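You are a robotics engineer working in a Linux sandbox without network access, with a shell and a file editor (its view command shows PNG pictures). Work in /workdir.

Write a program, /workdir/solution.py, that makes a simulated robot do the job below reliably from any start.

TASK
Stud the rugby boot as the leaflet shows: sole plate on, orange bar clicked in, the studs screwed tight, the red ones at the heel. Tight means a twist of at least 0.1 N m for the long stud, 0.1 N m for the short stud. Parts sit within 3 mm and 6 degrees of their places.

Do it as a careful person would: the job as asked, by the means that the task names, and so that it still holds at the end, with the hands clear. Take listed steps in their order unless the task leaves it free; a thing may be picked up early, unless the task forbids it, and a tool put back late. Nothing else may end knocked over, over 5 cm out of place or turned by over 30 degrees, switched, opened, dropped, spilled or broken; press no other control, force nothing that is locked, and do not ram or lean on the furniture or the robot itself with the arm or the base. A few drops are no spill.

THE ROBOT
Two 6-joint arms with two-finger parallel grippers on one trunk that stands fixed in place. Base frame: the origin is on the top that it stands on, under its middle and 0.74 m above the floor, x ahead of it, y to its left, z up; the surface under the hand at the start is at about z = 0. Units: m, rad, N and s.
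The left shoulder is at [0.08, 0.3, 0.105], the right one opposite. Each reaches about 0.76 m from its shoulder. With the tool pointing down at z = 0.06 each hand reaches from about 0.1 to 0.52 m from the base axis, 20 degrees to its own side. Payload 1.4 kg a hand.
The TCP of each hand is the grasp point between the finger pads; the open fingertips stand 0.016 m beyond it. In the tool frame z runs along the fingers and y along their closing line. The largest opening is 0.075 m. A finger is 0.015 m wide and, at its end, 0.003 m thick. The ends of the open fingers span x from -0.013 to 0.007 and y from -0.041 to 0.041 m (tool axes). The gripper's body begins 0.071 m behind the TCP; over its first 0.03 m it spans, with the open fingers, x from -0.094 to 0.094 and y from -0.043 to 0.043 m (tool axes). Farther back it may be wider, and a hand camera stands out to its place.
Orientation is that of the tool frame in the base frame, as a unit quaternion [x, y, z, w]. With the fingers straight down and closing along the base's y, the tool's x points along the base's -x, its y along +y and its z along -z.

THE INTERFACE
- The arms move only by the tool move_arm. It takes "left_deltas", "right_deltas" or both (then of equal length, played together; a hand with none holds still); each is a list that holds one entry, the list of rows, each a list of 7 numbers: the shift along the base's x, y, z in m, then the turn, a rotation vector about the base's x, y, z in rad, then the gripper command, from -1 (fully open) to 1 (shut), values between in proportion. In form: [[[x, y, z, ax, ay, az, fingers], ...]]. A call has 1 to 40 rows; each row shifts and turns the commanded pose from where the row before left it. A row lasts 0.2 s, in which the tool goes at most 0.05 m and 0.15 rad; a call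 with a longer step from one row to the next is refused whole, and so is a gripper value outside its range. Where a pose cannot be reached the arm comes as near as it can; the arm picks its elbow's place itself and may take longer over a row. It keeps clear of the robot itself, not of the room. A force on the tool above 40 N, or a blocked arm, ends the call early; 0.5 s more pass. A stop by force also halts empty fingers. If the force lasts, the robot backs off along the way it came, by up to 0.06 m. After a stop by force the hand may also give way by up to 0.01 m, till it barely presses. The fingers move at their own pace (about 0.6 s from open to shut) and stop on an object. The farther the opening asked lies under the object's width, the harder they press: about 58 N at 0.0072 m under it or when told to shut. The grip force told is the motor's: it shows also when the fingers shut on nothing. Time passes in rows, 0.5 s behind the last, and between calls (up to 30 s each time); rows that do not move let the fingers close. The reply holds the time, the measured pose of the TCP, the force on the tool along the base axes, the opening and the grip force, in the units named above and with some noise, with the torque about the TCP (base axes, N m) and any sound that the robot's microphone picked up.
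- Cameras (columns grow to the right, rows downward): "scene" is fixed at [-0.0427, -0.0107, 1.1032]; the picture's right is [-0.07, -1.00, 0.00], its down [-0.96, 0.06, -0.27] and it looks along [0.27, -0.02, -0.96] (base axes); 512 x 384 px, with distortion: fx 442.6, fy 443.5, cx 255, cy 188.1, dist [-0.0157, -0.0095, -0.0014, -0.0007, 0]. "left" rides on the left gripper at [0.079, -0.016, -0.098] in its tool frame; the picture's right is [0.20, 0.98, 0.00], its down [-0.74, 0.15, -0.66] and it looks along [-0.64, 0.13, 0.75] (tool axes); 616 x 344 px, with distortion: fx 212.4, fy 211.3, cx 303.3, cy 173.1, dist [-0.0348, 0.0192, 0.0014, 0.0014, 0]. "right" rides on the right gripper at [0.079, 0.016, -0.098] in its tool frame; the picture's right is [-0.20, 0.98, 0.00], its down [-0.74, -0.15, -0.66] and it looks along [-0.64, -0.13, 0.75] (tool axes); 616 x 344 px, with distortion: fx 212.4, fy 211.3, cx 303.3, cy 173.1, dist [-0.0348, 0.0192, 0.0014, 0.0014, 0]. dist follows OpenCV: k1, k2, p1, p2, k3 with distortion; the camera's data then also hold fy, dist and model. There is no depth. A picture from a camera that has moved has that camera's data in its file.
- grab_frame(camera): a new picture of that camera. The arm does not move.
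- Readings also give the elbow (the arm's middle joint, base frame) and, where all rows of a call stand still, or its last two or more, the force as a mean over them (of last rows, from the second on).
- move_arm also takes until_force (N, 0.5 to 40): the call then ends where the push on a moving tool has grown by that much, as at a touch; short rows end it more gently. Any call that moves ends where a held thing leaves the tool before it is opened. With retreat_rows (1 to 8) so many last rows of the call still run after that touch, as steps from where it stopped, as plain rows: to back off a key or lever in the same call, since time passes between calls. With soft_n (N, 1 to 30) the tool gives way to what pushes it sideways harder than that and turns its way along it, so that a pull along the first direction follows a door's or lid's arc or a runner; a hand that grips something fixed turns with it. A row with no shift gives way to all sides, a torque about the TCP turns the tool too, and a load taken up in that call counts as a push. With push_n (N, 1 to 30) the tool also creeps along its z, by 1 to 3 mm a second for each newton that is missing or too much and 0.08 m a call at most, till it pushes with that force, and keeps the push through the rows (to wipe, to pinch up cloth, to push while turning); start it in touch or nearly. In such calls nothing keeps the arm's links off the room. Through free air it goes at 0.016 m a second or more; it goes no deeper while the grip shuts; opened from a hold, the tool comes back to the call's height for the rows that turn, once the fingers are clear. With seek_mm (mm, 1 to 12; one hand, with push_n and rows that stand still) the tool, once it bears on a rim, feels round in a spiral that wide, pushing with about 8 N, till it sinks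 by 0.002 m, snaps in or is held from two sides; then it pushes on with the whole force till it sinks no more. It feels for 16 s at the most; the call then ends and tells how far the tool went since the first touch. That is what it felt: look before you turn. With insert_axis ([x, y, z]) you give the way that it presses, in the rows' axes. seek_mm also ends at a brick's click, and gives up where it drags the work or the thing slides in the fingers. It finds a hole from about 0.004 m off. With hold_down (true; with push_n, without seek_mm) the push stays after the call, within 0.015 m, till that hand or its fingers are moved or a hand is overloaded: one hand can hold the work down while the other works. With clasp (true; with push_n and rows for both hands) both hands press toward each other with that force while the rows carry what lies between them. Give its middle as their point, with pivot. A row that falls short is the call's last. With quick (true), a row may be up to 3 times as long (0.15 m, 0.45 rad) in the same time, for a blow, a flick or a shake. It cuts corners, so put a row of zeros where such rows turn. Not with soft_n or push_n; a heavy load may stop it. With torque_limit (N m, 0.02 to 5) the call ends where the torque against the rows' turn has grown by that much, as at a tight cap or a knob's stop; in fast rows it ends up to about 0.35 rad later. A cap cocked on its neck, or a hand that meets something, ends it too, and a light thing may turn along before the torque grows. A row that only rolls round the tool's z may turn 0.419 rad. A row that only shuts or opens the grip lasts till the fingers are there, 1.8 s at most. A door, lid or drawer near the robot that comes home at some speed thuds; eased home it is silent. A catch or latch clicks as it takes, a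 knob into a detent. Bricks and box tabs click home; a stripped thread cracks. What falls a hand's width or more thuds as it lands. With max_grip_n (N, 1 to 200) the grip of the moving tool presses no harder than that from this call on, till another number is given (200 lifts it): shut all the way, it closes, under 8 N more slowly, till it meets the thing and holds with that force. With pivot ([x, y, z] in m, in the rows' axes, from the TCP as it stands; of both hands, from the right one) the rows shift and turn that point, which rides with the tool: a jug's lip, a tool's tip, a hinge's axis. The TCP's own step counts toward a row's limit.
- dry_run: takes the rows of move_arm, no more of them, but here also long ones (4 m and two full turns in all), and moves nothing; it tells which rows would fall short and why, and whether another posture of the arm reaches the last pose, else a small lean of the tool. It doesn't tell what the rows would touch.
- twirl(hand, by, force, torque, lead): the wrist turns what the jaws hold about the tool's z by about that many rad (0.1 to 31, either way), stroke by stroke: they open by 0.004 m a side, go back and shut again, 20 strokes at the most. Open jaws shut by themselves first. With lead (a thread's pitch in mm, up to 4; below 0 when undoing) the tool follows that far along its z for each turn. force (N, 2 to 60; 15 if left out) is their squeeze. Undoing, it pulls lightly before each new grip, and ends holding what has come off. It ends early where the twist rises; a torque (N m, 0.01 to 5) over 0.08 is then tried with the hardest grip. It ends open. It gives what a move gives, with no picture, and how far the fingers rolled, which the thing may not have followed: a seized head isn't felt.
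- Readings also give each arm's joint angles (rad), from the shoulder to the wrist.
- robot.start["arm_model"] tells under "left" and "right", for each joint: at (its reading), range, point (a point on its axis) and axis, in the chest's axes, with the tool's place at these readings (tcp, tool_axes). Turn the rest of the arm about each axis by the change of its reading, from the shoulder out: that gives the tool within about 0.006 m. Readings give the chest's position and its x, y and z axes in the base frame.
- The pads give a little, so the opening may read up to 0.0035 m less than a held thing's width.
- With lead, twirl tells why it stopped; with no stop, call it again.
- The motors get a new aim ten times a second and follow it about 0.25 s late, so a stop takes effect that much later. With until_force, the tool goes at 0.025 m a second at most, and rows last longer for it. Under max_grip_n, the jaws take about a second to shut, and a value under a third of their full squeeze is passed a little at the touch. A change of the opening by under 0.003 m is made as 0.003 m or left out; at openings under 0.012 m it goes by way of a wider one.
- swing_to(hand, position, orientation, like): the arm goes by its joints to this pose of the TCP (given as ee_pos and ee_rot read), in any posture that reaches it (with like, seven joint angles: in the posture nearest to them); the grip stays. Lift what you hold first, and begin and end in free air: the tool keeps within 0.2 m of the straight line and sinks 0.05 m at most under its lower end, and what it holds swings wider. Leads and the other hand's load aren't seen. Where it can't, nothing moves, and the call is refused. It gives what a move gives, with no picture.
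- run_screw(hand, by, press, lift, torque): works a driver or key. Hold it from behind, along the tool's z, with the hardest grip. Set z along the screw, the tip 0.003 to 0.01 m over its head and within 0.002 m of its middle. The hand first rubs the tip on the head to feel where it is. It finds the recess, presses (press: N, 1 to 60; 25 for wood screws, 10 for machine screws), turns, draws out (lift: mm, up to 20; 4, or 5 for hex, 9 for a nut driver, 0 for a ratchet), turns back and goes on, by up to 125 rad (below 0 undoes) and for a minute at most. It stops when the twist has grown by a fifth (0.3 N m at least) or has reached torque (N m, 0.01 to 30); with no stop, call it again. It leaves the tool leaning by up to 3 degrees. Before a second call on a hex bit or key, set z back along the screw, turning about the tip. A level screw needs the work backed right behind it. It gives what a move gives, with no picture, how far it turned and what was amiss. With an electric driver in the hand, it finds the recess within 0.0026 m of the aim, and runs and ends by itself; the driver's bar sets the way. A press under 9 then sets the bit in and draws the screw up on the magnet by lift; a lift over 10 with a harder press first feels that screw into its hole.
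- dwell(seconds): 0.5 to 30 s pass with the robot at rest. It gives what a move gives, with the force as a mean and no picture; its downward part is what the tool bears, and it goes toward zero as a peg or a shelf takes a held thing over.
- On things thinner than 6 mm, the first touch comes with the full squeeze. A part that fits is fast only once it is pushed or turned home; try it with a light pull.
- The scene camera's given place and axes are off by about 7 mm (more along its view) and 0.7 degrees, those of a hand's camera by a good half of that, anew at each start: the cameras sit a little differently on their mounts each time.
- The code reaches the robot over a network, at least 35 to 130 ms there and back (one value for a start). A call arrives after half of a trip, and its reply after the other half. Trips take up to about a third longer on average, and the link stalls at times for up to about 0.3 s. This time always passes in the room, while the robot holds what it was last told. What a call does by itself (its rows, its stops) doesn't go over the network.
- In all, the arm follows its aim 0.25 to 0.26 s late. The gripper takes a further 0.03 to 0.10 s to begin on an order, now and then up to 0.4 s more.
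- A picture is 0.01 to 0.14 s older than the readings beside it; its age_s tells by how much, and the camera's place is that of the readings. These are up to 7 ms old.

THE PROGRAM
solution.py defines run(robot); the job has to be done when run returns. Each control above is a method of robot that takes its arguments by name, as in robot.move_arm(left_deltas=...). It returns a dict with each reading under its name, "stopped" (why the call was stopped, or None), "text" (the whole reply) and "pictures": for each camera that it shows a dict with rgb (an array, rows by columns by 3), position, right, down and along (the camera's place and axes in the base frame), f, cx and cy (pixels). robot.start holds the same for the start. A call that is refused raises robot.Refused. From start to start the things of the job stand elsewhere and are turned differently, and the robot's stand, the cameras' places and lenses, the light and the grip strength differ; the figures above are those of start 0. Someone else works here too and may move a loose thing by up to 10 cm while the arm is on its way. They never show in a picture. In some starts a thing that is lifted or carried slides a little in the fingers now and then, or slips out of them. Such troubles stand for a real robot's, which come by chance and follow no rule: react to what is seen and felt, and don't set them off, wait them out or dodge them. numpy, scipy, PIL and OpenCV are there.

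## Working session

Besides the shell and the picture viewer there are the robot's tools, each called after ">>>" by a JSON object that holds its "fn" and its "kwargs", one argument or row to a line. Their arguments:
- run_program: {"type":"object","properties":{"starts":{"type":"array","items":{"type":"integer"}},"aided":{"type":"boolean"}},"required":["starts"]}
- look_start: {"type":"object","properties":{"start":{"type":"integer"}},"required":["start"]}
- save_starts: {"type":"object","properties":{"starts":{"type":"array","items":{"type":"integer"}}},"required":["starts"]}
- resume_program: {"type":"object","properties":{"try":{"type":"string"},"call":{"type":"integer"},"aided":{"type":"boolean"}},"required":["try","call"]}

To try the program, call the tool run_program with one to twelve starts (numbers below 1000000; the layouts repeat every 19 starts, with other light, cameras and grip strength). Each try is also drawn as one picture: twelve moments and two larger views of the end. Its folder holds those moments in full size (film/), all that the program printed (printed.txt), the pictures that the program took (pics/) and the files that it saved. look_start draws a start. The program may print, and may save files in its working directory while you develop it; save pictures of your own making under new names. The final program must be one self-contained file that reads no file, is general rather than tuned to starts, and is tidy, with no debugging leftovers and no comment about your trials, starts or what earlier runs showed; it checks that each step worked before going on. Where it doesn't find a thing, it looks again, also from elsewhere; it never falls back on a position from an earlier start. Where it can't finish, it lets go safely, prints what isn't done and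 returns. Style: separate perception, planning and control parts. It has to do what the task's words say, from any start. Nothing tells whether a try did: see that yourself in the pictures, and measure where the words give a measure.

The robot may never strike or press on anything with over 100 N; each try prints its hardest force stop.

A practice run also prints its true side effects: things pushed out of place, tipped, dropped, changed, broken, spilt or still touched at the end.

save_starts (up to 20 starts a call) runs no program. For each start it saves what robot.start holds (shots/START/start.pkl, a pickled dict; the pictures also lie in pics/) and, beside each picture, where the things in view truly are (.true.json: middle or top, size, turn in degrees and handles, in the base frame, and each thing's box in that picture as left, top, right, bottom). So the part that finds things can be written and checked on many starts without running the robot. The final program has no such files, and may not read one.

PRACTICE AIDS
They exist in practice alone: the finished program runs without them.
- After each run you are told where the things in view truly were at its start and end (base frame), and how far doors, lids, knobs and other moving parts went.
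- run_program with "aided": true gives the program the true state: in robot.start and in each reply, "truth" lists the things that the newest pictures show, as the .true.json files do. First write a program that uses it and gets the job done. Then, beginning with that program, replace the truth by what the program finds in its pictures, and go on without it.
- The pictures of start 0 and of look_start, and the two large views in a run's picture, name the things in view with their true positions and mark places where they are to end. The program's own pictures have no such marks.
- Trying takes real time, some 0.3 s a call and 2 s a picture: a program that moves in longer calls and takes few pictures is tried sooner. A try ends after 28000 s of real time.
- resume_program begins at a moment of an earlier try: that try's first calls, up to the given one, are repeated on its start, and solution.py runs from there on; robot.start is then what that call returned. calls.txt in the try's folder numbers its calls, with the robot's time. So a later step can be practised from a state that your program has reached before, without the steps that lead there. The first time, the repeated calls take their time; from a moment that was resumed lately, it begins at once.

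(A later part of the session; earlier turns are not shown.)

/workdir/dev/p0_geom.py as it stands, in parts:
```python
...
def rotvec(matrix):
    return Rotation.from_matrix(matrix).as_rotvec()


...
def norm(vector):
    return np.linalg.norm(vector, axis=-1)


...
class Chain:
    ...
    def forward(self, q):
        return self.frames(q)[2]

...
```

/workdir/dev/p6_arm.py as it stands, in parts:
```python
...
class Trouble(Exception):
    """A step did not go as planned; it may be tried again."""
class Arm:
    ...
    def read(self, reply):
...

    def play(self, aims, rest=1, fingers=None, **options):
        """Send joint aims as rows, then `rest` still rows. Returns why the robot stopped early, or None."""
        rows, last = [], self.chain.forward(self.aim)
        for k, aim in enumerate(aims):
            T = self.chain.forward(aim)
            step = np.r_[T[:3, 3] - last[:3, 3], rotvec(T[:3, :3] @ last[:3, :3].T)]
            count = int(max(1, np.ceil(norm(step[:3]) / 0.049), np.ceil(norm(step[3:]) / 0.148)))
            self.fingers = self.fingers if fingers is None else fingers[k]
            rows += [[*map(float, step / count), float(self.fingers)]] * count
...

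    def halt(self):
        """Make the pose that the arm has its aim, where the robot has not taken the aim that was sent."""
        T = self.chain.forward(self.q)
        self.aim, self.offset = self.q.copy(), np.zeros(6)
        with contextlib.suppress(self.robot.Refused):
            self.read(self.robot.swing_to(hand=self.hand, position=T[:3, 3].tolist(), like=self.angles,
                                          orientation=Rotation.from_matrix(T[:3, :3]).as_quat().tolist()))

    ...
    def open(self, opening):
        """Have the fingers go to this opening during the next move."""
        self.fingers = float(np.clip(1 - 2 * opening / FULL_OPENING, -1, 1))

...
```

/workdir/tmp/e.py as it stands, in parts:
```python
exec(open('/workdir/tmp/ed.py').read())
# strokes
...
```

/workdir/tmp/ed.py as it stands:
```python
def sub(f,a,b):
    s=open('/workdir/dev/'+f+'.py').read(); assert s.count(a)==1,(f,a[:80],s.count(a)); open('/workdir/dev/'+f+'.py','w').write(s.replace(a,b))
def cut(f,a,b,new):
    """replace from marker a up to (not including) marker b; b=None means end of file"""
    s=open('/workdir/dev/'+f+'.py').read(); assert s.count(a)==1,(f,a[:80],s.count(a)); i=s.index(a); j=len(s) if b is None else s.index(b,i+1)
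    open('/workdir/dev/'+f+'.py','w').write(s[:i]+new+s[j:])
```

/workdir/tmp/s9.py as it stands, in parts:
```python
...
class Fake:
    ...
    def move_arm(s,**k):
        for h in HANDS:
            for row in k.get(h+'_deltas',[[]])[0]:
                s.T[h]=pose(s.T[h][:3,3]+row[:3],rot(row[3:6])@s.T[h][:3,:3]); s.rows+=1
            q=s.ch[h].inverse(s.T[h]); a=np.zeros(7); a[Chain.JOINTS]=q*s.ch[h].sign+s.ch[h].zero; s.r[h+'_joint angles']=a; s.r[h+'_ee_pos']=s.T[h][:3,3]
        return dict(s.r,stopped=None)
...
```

```bash
cd /workdir; grep -n "fingers=" dev/p*.py; cat > tmp/e1.py <<'E'
exec(open('/workdir/tmp/ed.py').read())
cut('p6_arm','    def play(self, aims','    def halt(self):','''    def rows_to(self, aim):
        """The rows that take the arm from its last aim to a new one."""
        A, B = self.chain.forward(np.array([self.aim, aim]))
        step = np.r_[B[:3, 3] - A[:3, 3], rotvec(B[:3, :3] @ A[:3, :3].T)] * (aim != self.aim).any()
        count = int(max(1, np.ceil(norm(step[:3]) / 0.049), np.ceil(norm(step[3:]) / 0.148)))
        self.aim = aim
        return [[*map(float, step / count), self.fingers]] * count

    def send(self, rows, **options):
        """Have the robot play rows. Returns why it stopped early, or None."""
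        try:
            reply = self.robot.move_arm(**{self.hand + "_deltas": [rows]}, **options)
        except self.robot.Refused as refusal:
            self.halt()
            raise Trouble(str(refusal)) from refusal
        self.read(reply)
        self.snaps += "snap" in reply["text"]
        stopped = reply["stopped"]
        if "out of reach" in reply["text"]:
            if norm(np.subtract(*self.chain.forward(np.array([self.q, self.aim])))[:3, 3]) > 0.012:
                stopped = stopped or "the arm does not reach there"
            self.halt()
        elif stopped:
            self.aim, self.offset = self.q.copy(), np.zeros(6)
        if len(self.load) and (self.opening < 0.008 or "left the tool" in (stopped or "")):
            self.load = ()
            raise Trouble("it slipped from the fingers")
        return stopped

    def play(self, aims, rest=1, **options):
        """Go through joint aims, one a row, and stand still for `rest` rows. Returns why the robot stopped early, or None."""
        aims, stopped = [*aims] + [aims[-1] if len(aims) else self.aim] * rest, None
        while aims and not stopped:
            rows = []
            while aims and len(rows) < 37:
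                rows += self.rows_to(aims.pop(0))
            stopped = self.send(rows, **options)
        return stopped

''')
E
python tmp/e1.py; python tmp/n.py 041_start68 | awk '$1>1080 && $1<1420' | grep -v "ready" | cut -c1-150 | head -90
```

```text
dev/p6_arm.py:63:    def play(self, aims, rest=1, fingers=None, **options):
1083 tap: [-1.6,0.4] [-1.9,0.9,-1.0]  || [341, 196, 157] y-89 t3
1088 tap: [2.4,5.2] [2.0,5.7,-0.6]  || [345, 200, 157] y-90 t2
1091 tap: [-3.2,-1.7] [-3.0,-1.4,-0.8]  || [340, 194, 157] y-90 t4
1095 tap: [1.2,-0.9] [2.0,-0.4,-0.8]  || [344, 195, 157] y-90 t4
1101 in hand: long T[-1.9, -0.4, 3.5][2.7, -0.3, -0.0] 31.3  || [344, 195, 182] y-90 t1
1106 tap: [-3.3,2.4] [-2.8,3.9,2.6]  || [340, 201, 157] y-90 t0
1111 tap: [-0.5,-0.3] [-0.7,-0.3,2.9]  || [342, 197, 157] y-91 t1
1115 tap: [-0.1,0.8] [0.0,0.9,3.1]  || [343, 198, 157] y-91 t1
1120 tap: [-0.9,-2.0] [-1.2,-1.4,3.0]  || [342, 196, 157] y-91 t2
1124 tap: [1.9,2.7] [2.0,3.3,2.9]  || [345, 200, 157] y-91 t2
1128 tap: [0.7,-1.2] [1.0,-0.9,2.9]  || [343, 196, 157] y-92 t2
1133 tap: [1.5,1.4] [1.7,1.2,2.9]  || [344, 198, 157] y-92 t2
1138 tap: [-1.5,-2.9] [-1.7,-2.8,2.5]  || [341, 194, 157] y-92 t1
1142 tap: [-0.2,2.2] [-0.3,2.8,2.6]  || [344, 199, 157] y-92 t1
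1146 tap: [-2.3,-0.3] [-1.5,0.3,2.5]  || [342, 197, 157] y-92 t1
1151 tap: [0.7,-2.9] [1.1,-2.0,2.3]  || [344, 195, 157] y-93 t1
1155 tap: [-3.8,-2.1] [-3.6,-1.4,2.2]  || [340, 196, 157] y-91 t2
1160 tap: [-2.4,-4.6] [-1.8,-3.6,2.2]  || [341, 194, 157] y-92 t2
1164 tap: [2.2,-0.2] [3.3,0.8,2.6]  || [345, 198, 157] y-92 t2
1168 tap: [0.1,3.6] [0.5,3.7,2.8]  || [343, 201, 157] y-92 t1
1172 tap: [3.6,2.8] [3.8,2.8,2.4]  || [346, 200, 157] y-92 t2
1177 tap: [-0.2,-4.3] [-0.2,-4.3,2.4]  || [341, 194, 157] y-92 t2
1180 tap: [-2.0,1.6] [-1.8,2.3,2.2]  || [340, 200, 157] y-91 t1
1184 tap: [2.5,4.5] [2.2,5.4,2.5]  || [344, 203, 157] y-92 t1
1189 tap: [-4.4,-4.4] [-4.1,-4.4,2.2]  || [338, 193, 157] y-92 t3
1194 in hand: long T[-0.7, -0.5, 0.1][0.2, 0.0, 0.4] 41.0  || [343, 196, 184] y-90 t2
1198 tap: [-3.9,2.5] [-3.5,2.9,2.4]  || [339, 201, 157] y-90 t1
1202 tap: [0.8,0.6] [0.4,1.1,2.2]  || [343, 199, 157] y-91 t2
1206 tap: [-1.2,-1.0] [-1.1,-1.0,2.6]  || [341, 197, 157] y-91 t2
1211 tap: [0.2,-0.6] [0.6,-0.7,2.7]  || [342, 198, 157] y-92 t2
1214 tap: [1.4,2.4] [1.6,2.5,2.5]  || [342, 201, 157] y-91 t1
1218 tap: [-1.3,-3.1] [-1.3,-3.0,2.4]  || [340, 196, 157] y-91 t2
1223 tap: [-1.0,0.9] [-0.5,1.6,2.6]  || [341, 200, 157] y-91 t1
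1226 tap: [1.7,0.3] [2.4,1.3,2.5]  || [344, 200, 157] y-92 t1
1230 tap: [0.0,-3.1] [0.6,-3.0,2.6]  || [342, 196, 157] y-92 t2
1234 tap: [-2.6,-1.6] [-1.8,-0.9,2.2]  || [340, 198, 157] y-91 t1
1238 tap: [0.8,4.1] [0.6,4.2,2.7]  || [342, 203, 157] y-91 t0
1242 tap: [2.5,3.1] [2.8,3.7,2.4]  || [344, 202, 157] y-91 t1
1247 tap: [-2.8,-3.5] [-2.3,-3.6,2.3]  || [339, 195, 157] y-91 t2
1251 tap: [-2.0,-0.0] [-2.5,0.3,2.3]  || [339, 199, 157] y-90 t2
1256 tap: [1.5,-1.2] [1.0,-1.0,2.5]  || [342, 198, 157] y-91 t2
1260 tap: [-0.2,2.4] [-0.1,2.3,2.3]  || [341, 201, 157] y-90 t1
1264 tap: [-1.2,-6.2] [-1.2,-6.0,2.2]  || [340, 193, 157] y-91 t3
1268 tap: [-3.6,-2.5] [-3.4,-2.1,2.1]  || [338, 197, 157] y-90 t2
1272 tap: [3.5,2.2] [3.7,2.1,2.5]  || [344, 201, 157] y-91 t1
1277 tap: [2.2,4.6] [1.7,4.6,2.5]  || [342, 203, 157] y-90 t0
1279 trouble: the stud's thread does not catch  || [342, 202, 171] y-90 t0
1304 plan: long[317, -259, 8] y65 t100 s38 R m0.77 -30>70  || [315, -267, 9] y65 t100
1318 floor: -0.0  || [315, -267, 9] y65 t100
1318 at part: long[317, -264, 8] y66 t100 s46 0.9 [0.3,0.6,1.1]  || [315, -267, 9] y65 t100
1319 gripped: 18.0  || [314, -266, 9] y63 t100
1329 in hand: long T[0.3, -0.1, 0.1][-2.4, 0.4, -0.1] 57.2  || [347, 202, 185] y-119 t2
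1334 tap: [-3.7,1.3] [-3.3,0.9,0.2]  || [343, 206, 157] y-119 t3
1339 tap: [-0.2,-0.2] [0.0,-0.6,-0.2]  || [347, 204, 157] y-120 t3
1342 tap: [0.5,1.2] [1.3,1.3,-1.7]  || [349, 205, 155] y-119 t0
1346 turned: [-0.3,0.2,-0.4]  || [349, 205, 155] y-157 t0
1349 pulled: 2.1  || [349, 205, 155] y-156 t0
1352 started:  || [348, 205, 155] y-156 t0
1370 stroke: 0 [0.5,-0.5,-0.7] 15.8 12.4 False  || [348, 205, 154] y162 t0
```

```bash
cd /workdir && cat parts.txt && wc -l dev/p*.py && ./mk && wc -l solution.py && ls tmp | head -80
```

```text
dev/p0_geom.py dev/p1_plan.py dev/p2_calib.py dev/p3_vision.py dev/p4_parts.py dev/p4b_spots.py dev/p5_map.py dev/p7_scene.py dev/p9_grips.py dev/p6_arm.py dev/p8_job.py
   171 dev/p0_geom.py
   206 dev/p1_plan.py
    62 dev/p2_calib.py
   297 dev/p3_vision.py
    88 dev/p4_parts.py
   131 dev/p4b_spots.py
    75 dev/p5_map.py
   256 dev/p6_arm.py
   246 dev/p7_scene.py
   461 dev/p8_job.py
   301 dev/p9_grips.py
  2294 total
2337 solution.py
a.png
an1.py
an2.py
an3.py
b.png
bench.pkl
c.png
c.py
cam.py
close.pkl
close2.pkl
common.py
crop.py
dry.pkl
ds_026_start0.pkl
ds_026_start7.pkl
ds_027_start1.pkl
ds_027_start10.pkl
ds_027_start11.pkl
ds_027_start12.pkl
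ds_027_start13.pkl
ds_027_start2.pkl
ds_027_start3.pkl
ds_027_start4.pkl
ds_027_start5.pkl
ds_027_start6.pkl
ds_027_start8.pkl
ds_027_start9.pkl
e.py
e1.py
ed.py
fit0.py
fr.py
g1.py
g2.py
g3.py
g4.py
g5.py
g6.py
g7.py
guard.pkl
k.py
k_boot.png
k_holder.png
k_leaflet.png
k_plate.png
kin.py
kinfit.py
l1.py
l2.py
l3.py
l4.py
layouts.py
learn.py
learn2.py
learn3.py
mean_boot-0.004.npy
mean_boot0.npy
mean_plate0.npy
mont.py
n.py
o1.txt
o2.txt
outl.txt
pg.py
pk.py
pl.py
pr.py
pts.pkl
r.py
rd.py
rp.py
s1.py
s2.py
s3.py
s4.py
s5.py
s6.py
s7.py
s8.py
```

```bash
cd /workdir && cat dev/p8_job.py
```

```text
# ======================================================================================
# Control: fetching things
# ======================================================================================

# Joint vectors of the left arm with the hand above everything and its camera on the table.
OVERVIEWS = np.array([(-0.5, -0.4, 1.33, 1.5, 0, 0), (-0.35, 0, 1.15, 1.5, -0.7, 1.9),
                      (0.35, -0.2, 1.3, 1.5, -0.5, 1.8), (-0.7, -0.2, 1.2, 1.5, 0.6, -1.8)])
HOVER = 0.04
WIDTHS = {"plate": (0.011, 0.052), "bar": (0.011, 0.062), "long": (0.013, 0.031), "short": (0.013, 0.027)}
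NAMES = {"plate": "sole plate", "bar": "orange bar", "long": "red stud", "short": "grey stud"}


def note(*a):
    pass


class Handler:
    """Looks for things, picks them up and lays them down, one arm at a time."""

    def __init__(self, robot):
        self.arms = [Arm(robot, hand) for hand in HANDS]
        self.scene = Scene(robot, self.arms)
        self.planner = Planner(self.scene)
        self.carried, self.turn = None, 0

    def rest(self, arm):
        if norm((arm.q - arm.rest) * JOINT_WEIGHT) > 0.03:
            arm.travel(arm.rest, self.planner.obstacles(arm))

    def park(self):
        for arm in self.arms:
            self.rest(arm)

    def go(self, arm, goal, part=None):
        """Take an arm to a joint vector, with the other arm out of its way."""
        self.rest(next(other for other in self.arms if other is not arm))
        arm.travel(goal, self.planner.obstacles(arm, part))

    def hover(self, arm, T, height=HOVER, part=None):
        self.go(arm, arm.motors(shifted(T, height * Z)), part)

    def look(self, arm):
        view = self.scene.look(arm)
        self.scene.refresh(view, empty=not len(arm.load))
        return view

    def go_look(self, point, distance, arms=None, **how):
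        """A picture of a point by the arm that gets it most easily; None if neither can."""
        options = [(arm, *self.planner.viewpoint(arm, point, distance, **how)) for arm in arms or self.arms]
        arm, goal, cost = min(options, key=lambda option: option[2])
        if not np.isfinite(cost):
            return None
        arm.open(FULL_OPENING)
        self.go(arm, goal)
        return self.look(arm)

    def overview(self):
        """Pictures of the whole table, each time from somewhat different places. The arms begin and end at rest."""
        views, sway = [self.scene.look()], np.sin(2.4 * self.turn) * np.array([0.15, 0, 0, 0, 0.1, 0])
        self.turn += 1
        for arm in self.arms:
            arm.open(FULL_OPENING)
            for q in OVERVIEWS + sway:
                arm.drive(paced(arm.chain, [arm.q, q * MIRROR[arm.hand]], 0.04), rest=2)
                views.append(self.scene.look(arm))
            arm.drive(paced(arm.chain, [arm.q, arm.rest], 0.04))
        return views

    def survey(self):
        """Find the large things, and look at the boot from all sides."""
        for arm in self.arms:
            if norm((arm.q - arm.rest) * JOINT_WEIGHT) > 0.03:
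                lifted = np.minimum(arm.q, [9, -0.25, 9, 9, 9, 9])
                arm.drive(paced(arm.chain, [arm.q, lifted, arm.rest], 0.035))
        for _ in range(3):
            self.scene.take_in(self.overview())
            if len(self.scene.things) == len(KINDS):
                break
        if "boot" not in self.scene.things:
            raise Trouble("the boot is not in sight")
        for arm in self.arms[::-1]:
            for side in (-1.2, 0.8):
                self.go_look(self.scene.frame("boot")[:3, 3], 0.24, [arm], side=side * MIRROR[arm.hand][0], slant=0.8)

    def leads(self, kind):
        """Places at which to look for a thing: first those known, then those that new overviews show."""
        yield from self.scene.places(kind)
        for _ in range(2):
            note("overview", kind)
            self.park()
            self.scene.take_in_again(self.overview())
            yield from self.scene.places(kind) + self.scene.hints.get(kind, [])

    def find(self, kind):
        """Look closely at the likeliest places of a thing till it is seen."""
        for point in self.leads(kind):
            view = self.go_look(point, 0.26 if kind == "plate" else 0.17)
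            part = view and self.scene.inspect(view, kind, point)
            if not part or kind in PIECES:
                self.scene.forget(kind, point)
            if part:
                self.scene.remember(kind, part.middle)
                return part
            note("not there", kind, point)
        raise Trouble(f"no {NAMES[kind]} is in sight")

    def approach(self, part, move):
        """Hover over a thing and look again. Returns it as it is now, and whether the move still suits it."""
        move.arm.open(move.opening)
        self.hover(move.arm, move.take, part=part)
        seen = self.scene.inspect(self.look(move.arm), part.kind, part.middle, part)
        if seen is None:
            note("gone", part)
            return self.find(part.kind), False
        seen = facing_like(seen, part)
        change = untwist(inv(footing(part)) @ footing(seen))
        move.take = footing(seen) @ inv(footing(part)) @ move.take
        return seen, norm(change[:3]) < 0.008 and norm(change[3:]) < 0.2 and norm(seen.T[:3, 2] - part.T[:3, 2]) < 0.3

    def pick(self, part, move):
        """Grip a thing and lift it. Returns its pose in the tool frame."""
        arm, T = move.arm, part.T
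        arm.line(shifted(move.take, 0.009 * Z))
        miss = arm.settle(move.take, [PINCH], 0.008, 0.0012, 3)
        if part.kind in STUD_LENGTH and not part.on_end and move.take[2, 0] > 0.2:
            arm.line(shifted(move.take, -0.004 * Z), 0.004, touching=True)
            floor = lowest(arm.tool) - part.ground
            T = shifted(T, np.clip(floor, -0.004, 0.004) * Z)
            note("floor", floor)
        else:
            arm.line(move.take, 0.004)
            arm.settle(move.take, [PINCH], 0, 0.002, 2)
        if part.kind == "plate":
            arm.sink(shifted(move.take, -0.001 * Z))
        note("at part", part, miss, apply(arm.tool, PINCH) - apply(move.take, PINCH))
        arm.grip(0)
        held = centred(inv(arm.tool) @ T, part.kind)
        note("gripped", arm.opening)
        if not WIDTHS[part.kind][0] < arm.opening < WIDTHS[part.kind][1]:
            self.let_go(arm, move.opening)
            raise Trouble(f"the fingers missed the {NAMES[part.kind]}")
        self.scene.forget(part.kind, part.middle)
        arm.load, self.carried = load_balls(part.kind, held), (part, move, held)
        arm.rise(HOVER, 0.008)
        return held

    def let_go(self, arm, opening):
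        arm.load, self.carried = (), None
        arm.grip(opening)
        arm.rise(HOVER, 0.01)

    def put_down(self, T):
        """Lay what is carried down with the tool in pose T."""
        part, move, held = self.carried
        arm = move.arm
        self.hover(arm, T)
        arm.line(shifted(T, 0.006 * Z))
        arm.line(shifted(T, -0.002 * Z), 0.003, touching=True)
        part = Part(part.kind, arm.tool @ held, 0.0)
        if part.kind == "plate":
            self.scene.place_plate(part.T)
        self.scene.remember(part.kind, part.middle)
        self.let_go(arm, move.opening)
        self.look(arm)

    def fetch(self, kind, seat):
        """Get a thing in hand with a grip that can put it in its seat, a pose that `seat()` tells."""
        part = self.find(kind)
        for _ in range(8):
            move = self.planner.move(part, seat())
            note("plan", part, move)
            try:
                if move is None:
                    raise Trouble(f"there is no way to grip the {NAMES[kind]}")
                if kind == "plate" and move.final and not self.scene.covered():
                    self.hover(move.arm, move.leave)
                    self.look(move.arm)
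                part, suits = self.approach(part, move)
                if not suits:
                    continue
                self.pick(part, move)
            except Trouble:
                self.planner.failed += [move] if move else []
                self.scene.remember(kind, part.middle, first=False)
                raise
            if move.final:
                return move
            self.put_down(move.leave)
            part = self.find(kind)
        raise Trouble(f"the {NAMES[kind]} could not be taken")

    def present(self):
        """Hold what is carried over its seat and look at both. Returns its pose in the tool frame."""
        part, move, held = self.carried
        arm = move.arm
        self.hover(arm, move.leave, HOVER + 0.01)
        if part.kind == "plate":
            seen = self.scene.plate_in_hand(self.scene.look(arm), held)
        else:
            first = self.look(arm)
            arm.line(shifted(move.leave, 0.03 * Z))
            seen = self.scene.part_in_hand([first, self.look(arm)], part.kind, held)
        note("in hand", part.kind, held, seen, arm.tool, self.scene.score / 1000)
        if seen is None:
            raise Trouble("the sole plate does not sit right in the fingers")
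        self.carried = part, move, seen
        return seen

    def recover(self):
        """After trouble: put what is in hand back where it was, or else let go of it low down, and get clear."""
        self.turn += 1
        if self.carried and len(self.carried[1].arm.load):
            arm, take = self.carried[1].arm, self.carried[1].take
            try:
                arm.rise(0.02)
                self.put_down(take)
            except Trouble:
                arm.lower(max(apply(arm.tool, PINCH)[2] - 0.02, 0.001), step=0.01, until_force=10)
        self.carried = None
        for arm in self.arms:
            if norm((arm.q - arm.rest) * JOINT_WEIGHT) > 0.03:
                self.let_go(arm, max(arm.opening + 0.012, STROKE_OPENING))
                self.rest(arm)


# ======================================================================================
# Control: the job
# ======================================================================================

BAR_SEAT = pose(SLOT - PLATE_THICKNESS * Z)
STUDS = ("long", "long", "short", "short", "short", "short")          # for HOLES, from heel to toe
TWIST = 0.2          # N m, at which a stud counts as tight
IDLE_TWIST = 0.12          # N m, which the wrist's friction shows in a stroke
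STROKE_GRIP = 35          # N
MOST_STROKES = 80


class Job(Handler):
    def __init__(self, robot):
        super().__init__(robot)
        self.screwing = None

    def set_in(self, arm, T, spots):
        """Lower the plate over the inserts, where it is in tool pose T, and wiggle it if it catches on them."""
        def height():
            return (apply(arm.tool, spots) - apply(T, spots))[:, 2]

        arm.line(shifted(T, (PLATE_THICKNESS + 0.004) * Z), 0.008)
        miss = arm.settle(T, spots, PLATE_THICKNESS + 0.003, 0.0005, 6)
        note("hover", miss, arm.landing(T, spots)[0].mean(0))
        arm.lower(height().mean() + 0.003, step=0.002)
        note("lowered", (apply(arm.tool, spots) - apply(T, spots)).mean(0), height())
        for size in (0.002, 0.003, 0.004, 0.005):
            if height().max() < 0.45 * PLATE_THICKNESS:
                break
            level, middle = shifted(T, height().mean() * Z), apply(T, spots).mean(0)
            sway = [turned(shifted(level, size * direction(angle)), 3 * size * np.sin(1.5 * angle) * Z, middle)
                    for angle in np.arange(12) * np.pi / 3]
            arm.follow(np.array(sway + [level]), push=-1.5 * Z)
            note("wiggled", (apply(arm.tool, spots) - apply(T, spots)).mean(0), height())

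    def fit_plate(self):
        move = self.fetch("plate", lambda: self.scene.frame("boot"))
        arm, held = move.arm, self.present()
        self.set_in(arm, self.scene.frame("boot") @ inv(held), apply(held, HOLES[[0, 1, 4, 5]]))
        self.scene.place_plate(arm.tool @ held)
        self.let_go(arm, move.opening)
        self.look(arm)
        off = apply(inv(self.scene.frame("boot")) @ self.scene.frame("plate"), HOLES) - HOLES
        note("plate off", off.mean(0), off[:, 2], "plate" in self.scene.in_sight)
        if "plate" not in self.scene.in_sight or off[:, 2].max() > 0.0015 or norm(off).max() > 0.003:
            raise Trouble("the sole plate has not dropped over the inserts")

    def tuck_in(self, arm, seat, held):
        """Dip one corner of the bar into the slot, slide it into the slot's corner, and lay the bar down."""
        seat = facing_like(Part("bar", seat, 0), Part("bar", arm.tool @ held, 0)).T
        end = np.sign(held[0, 0])

        def tool(side, inward, height, pitch, roll):
            corner, R = MM * np.array([30 * end, 7 * side, 0]), rot(end * pitch * Y) @ rot(-side * roll * X)
            return seat @ at(corner + MM * np.array([-end * inward[0], -side * inward[1], height]), R, corner) @ inv(held)

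        side = max((-1, 1), key=lambda side: arm.chain.slack(arm.motors(tool(side, (5, 2), 8, 0.18, 0.12))))
        corner, dipped = apply(held, MM * np.array([30 * end, 7 * side, 0])), tool(side, (5, 2), 5, 0.18, 0.12)
        along, across = end * seat[:3, 0], side * seat[:3, 1]
        arm.line(shifted(dipped, 0.006 * Z), 0.008)
        miss = arm.settle(dipped, [corner], 0.005, 0.0007, 4)
        def where(): return apply(inv(seat) @ arm.tool, corner) * (end, side, 1) - (0.03, 0.007, 0), untwist(inv(seat) @ arm.tool @ held)[3:]
        note("hover", miss, *where())
        arm.lower((apply(arm.tool, corner) - apply(dipped, corner))[2] + 0.003, corner)
        note("dipped", *where())
        last = dipped
        for shape, push in ((((4, -0.5), 2, 0.18, 0.12), across), (((3, -0.5), 1, 0.18, 0), across),
                            (((-1, 0), 1, 0.18, 0), 1.5 * along), (((-1, 0), 1, 0, 0), along)):
            T = tool(side, *shape)
            arm.follow(between(last, T, 0.002 if shape[2] == 0.18 and shape[3] else 0.004, corner), push=push - 1.5 * Z, spot=corner)
            last = T
            note("tucked", *where())

    def fit_bar(self):
        def seat():
            return self.scene.frame("plate") @ BAR_SEAT

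        move = self.fetch("bar", seat)
        arm, snaps = move.arm, move.arm.snaps
        for _ in range(4):
            held = self.present()
            self.tuck_in(arm, seat(), held)
            if arm.snaps == snaps:
                arm.press(apply(held, 0.002 * Z), 36)
            if arm.snaps > snaps:
                break
            arm.rise(0.02)
        else:
            raise Trouble("the orange bar has not clicked in")
        self.scene.fitted("bar", seat())
        self.let_go(arm, move.opening)
        note("bar done")

    def taps(self, arm, T, tip):
        """Tap with a stud's shank round its place in tool pose T, first beside it for the height. Yields where it drops in."""
        search, levels, skids = HoleSearch(yaw_of(T)), [], [0 * Z]
        offset, gap = 0.0045 * direction(yaw_of(T) + np.pi / 2), 0.006
        arm.line(shifted(T, offset + gap * Z), 0.008, tip)
        for _ in range(20):
            target = shifted(T, offset - np.mean(skids, axis=0) + (np.median(levels[:3]) if levels else -0.001) * Z)
            arm.settle(target, [tip], gap, 0.0005 if levels else 0.001, 2)
            aim = arm.landing(target, [tip])[0][0] + apply(target, tip) - apply(T, tip)
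            arm.lower((apply(arm.tool, tip) - apply(target, tip))[2] + 0.004, tip)
            spot = apply(arm.tool, tip) - apply(T, tip)
            note("tap", offset[:2], aim[:2], spot, arm.q - arm.aim)
            if levels and spot[2] < np.median(levels[-5:]) - 0.001:
                yield
            levels.append(spot[2])
            skids.append(0.5 * (spot - aim) * (1, 1, 0))
            for place, surely in ((spot, 0.8), ((spot + aim) / 2, 0.6), (offset, 0.3)):
                search.missed(place, surely)
            offset, gap = search.likeliest(), 0.003
            arm.lower(-gap, tip)

    def catch_thread(self, arm, T, tip):
        """Turn a stud that is in its hole a little way, and try with a light pull whether its thread holds."""
        point = apply(arm.tool, tip)
        start = at(point, T[:3, :3], tip)
        arm.follow(np.array([turned(start, -angle * Z, point) for angle in np.linspace(0, CATCH, 18)]), push=-2.5 * Z)
        note("turned", apply(arm.tool, tip) - point)
        rise = (apply(arm.bear(2.0 * Z), tip) - point)[2]
        note("pulled", rise)
        if rise > 0.005:
            arm.line(shifted(start, 0.008 * Z), spot=tip)
        return rise <= 0.005

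    def start_stud(self, kind, hole):
        """Set a stud in its hole so that it holds."""
        def seat():
            return self.scene.frame("plate") @ pose(hole)

        move = self.fetch(kind, seat)
        arm = move.arm
        for _ in range(3):
            held = self.present()
            tip = apply(held, -SHANK * Z)
            T = at(seat()[:3, 3], tool_axes(yaw_of(move.leave), np.arctan2(-held[0, 2], -held[2, 2])), tip)
            if any(self.catch_thread(arm, T, tip) for _ in self.taps(arm, T, tip)):
                break
            arm.rise(0.015)
        else:
            raise Trouble("the stud's thread does not catch")
        self.screwing = Screwing(kind, hole, arm.facing())
        self.let_go(arm, move.opening)
        note("started")

    def stroke(self, arm, stud, turn, last):
        """Grip a stud and turn it as far as the yaw `last`. Returns whether it is tight."""
        first = yaw_of(arm.tool)
        stopped = arm.follow(turn(last, 0.14 if stud.height > 0.001 else 0.07), touching=True, grip=0,
                             torque_limit=TWIST, max_grip_n=STROKE_GRIP)
        note("stroke", int(round(stud.turned / STROKE)), apply(arm.tool, PINCH) - apply(turn(yaw_of(arm.tool), 1)[-1], PINCH), arm.opening, wrap(yaw_of(arm.tool) - last), bool(stopped))
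        if arm.opening < WIDTHS[stud.kind][0]:
            stud.misses += 1
            raise Trouble("the fingers missed the stud")
        tight = stopped or arm.twist > IDLE_TWIST + 0.7 * TWIST
        if tight:
            stopped = arm.follow(turn(yaw_of(arm.tool) - 0.2, 0.03), touching=True, torque_limit=TWIST)
            tight = stopped or arm.twist > IDLE_TWIST + 1.2 * TWIST
            note("tight", bool(tight), wrap(first - yaw_of(arm.tool)))
        stud.flats, stud.turned = arm.facing(), stud.turned + wrap(first - yaw_of(arm.tool))
        return tight

    def screw_down(self, stud):
        """Turn a stud stroke by stroke till it bears a twist without giving."""
        centre = apply(self.scene.frame("plate"), stud.hole)
        arm, yaw, lean, _ = max(((arm, *self.planner.stroke(arm, centre)) for arm in self.arms),
                                key=lambda plan: min(plan[3], 1.2) + 0.3 * (norm(plan[0].q - plan[0].rest) > 0.2))

        def turn(last, step):
            first = yaw_of(arm.tool)
            angles = first + np.linspace(0, wrap(last - first), int(abs(wrap(last - first)) / step) + 2)[1:]
            return np.array([stud.tool(centre, angle, lean) for angle in angles])

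        arm.open(STROKE_OPENING)
        self.hover(arm, stud.tool(centre, stud.facing(yaw), lean))
        self.look(arm)
        centre = apply(self.scene.frame("plate"), stud.hole)
        ready = stud.tool(centre, stud.facing(yaw), lean)
        arm.line(shifted(ready, 0.006 * Z), 0.006)
        arm.line(ready, 0.003)
        friction, patience = arm.friction, 1
        for _ in range(MOST_STROKES):
            miss = apply(arm.tool, PINCH) - apply(stud.tool(centre, yaw_of(arm.tool), lean), PINCH)
            note("ready", int(round(stud.turned / STROKE)), miss)
            if norm(miss / (0.003, 0.003, 0.0017)) > patience:
                arm.follow(turn(yaw - STROKE, 0.14), touching=True)
                patience += 0.2
            elif self.stroke(arm, stud, turn, yaw - STROKE):
                break
            else:
                patience = 1
            arm.follow(turn(stud.facing(yaw), 0.14), grip=STROKE_OPENING)
        else:
            raise Trouble("the stud does not get tight")
        arm.friction, arm.offset = friction, np.zeros(6)
        self.scene.fitted(stud.kind, self.scene.frame("plate") @ pose(stud.hole))
        self.let_go(arm, STROKE_OPENING)

    def fit_stud(self, kind, hole):
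        """A stud that the fingers keep missing before they have turned it much has left its hole."""
        stud = self.screwing
        if stud is None or stud.hole is not hole or (stud.misses > 1 and stud.turned < 2 * STROKE):
            self.start_stud(kind, hole)
        self.screw_down(self.screwing)

    def attempt(self, step, tries=5):
        """Do a step, and after trouble do it again. Returns the last trouble if it stays undone."""
        for _ in range(tries):
            try:
                return step()
            except Trouble as trouble:
                last = trouble
                note("trouble", str(trouble))
                try:
                    self.recover()
                except Trouble as worse:
                    note("worse", str(worse))
        return last


def run(robot):
    job = Job(robot)
    steps = [("find the boot", job.survey), ("put the sole plate on", job.fit_plate), ("click the orange bar in", job.fit_bar)]
    steps += [(f"screw a {NAMES[kind]} tight in hole {k + 1}", functools.partial(job.fit_stud, kind, hole))
              for k, (kind, hole) in enumerate(zip(STUDS, HOLES))]
    for k, (_, step) in enumerate(steps):
        trouble = job.attempt(step)
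        if trouble:
            print(f"Stopped: {trouble}. Not done:", "; ".join(name for name, _ in steps[k:]))
            break
    else:
        print("The boot is studded.")
    job.attempt(job.park)
```

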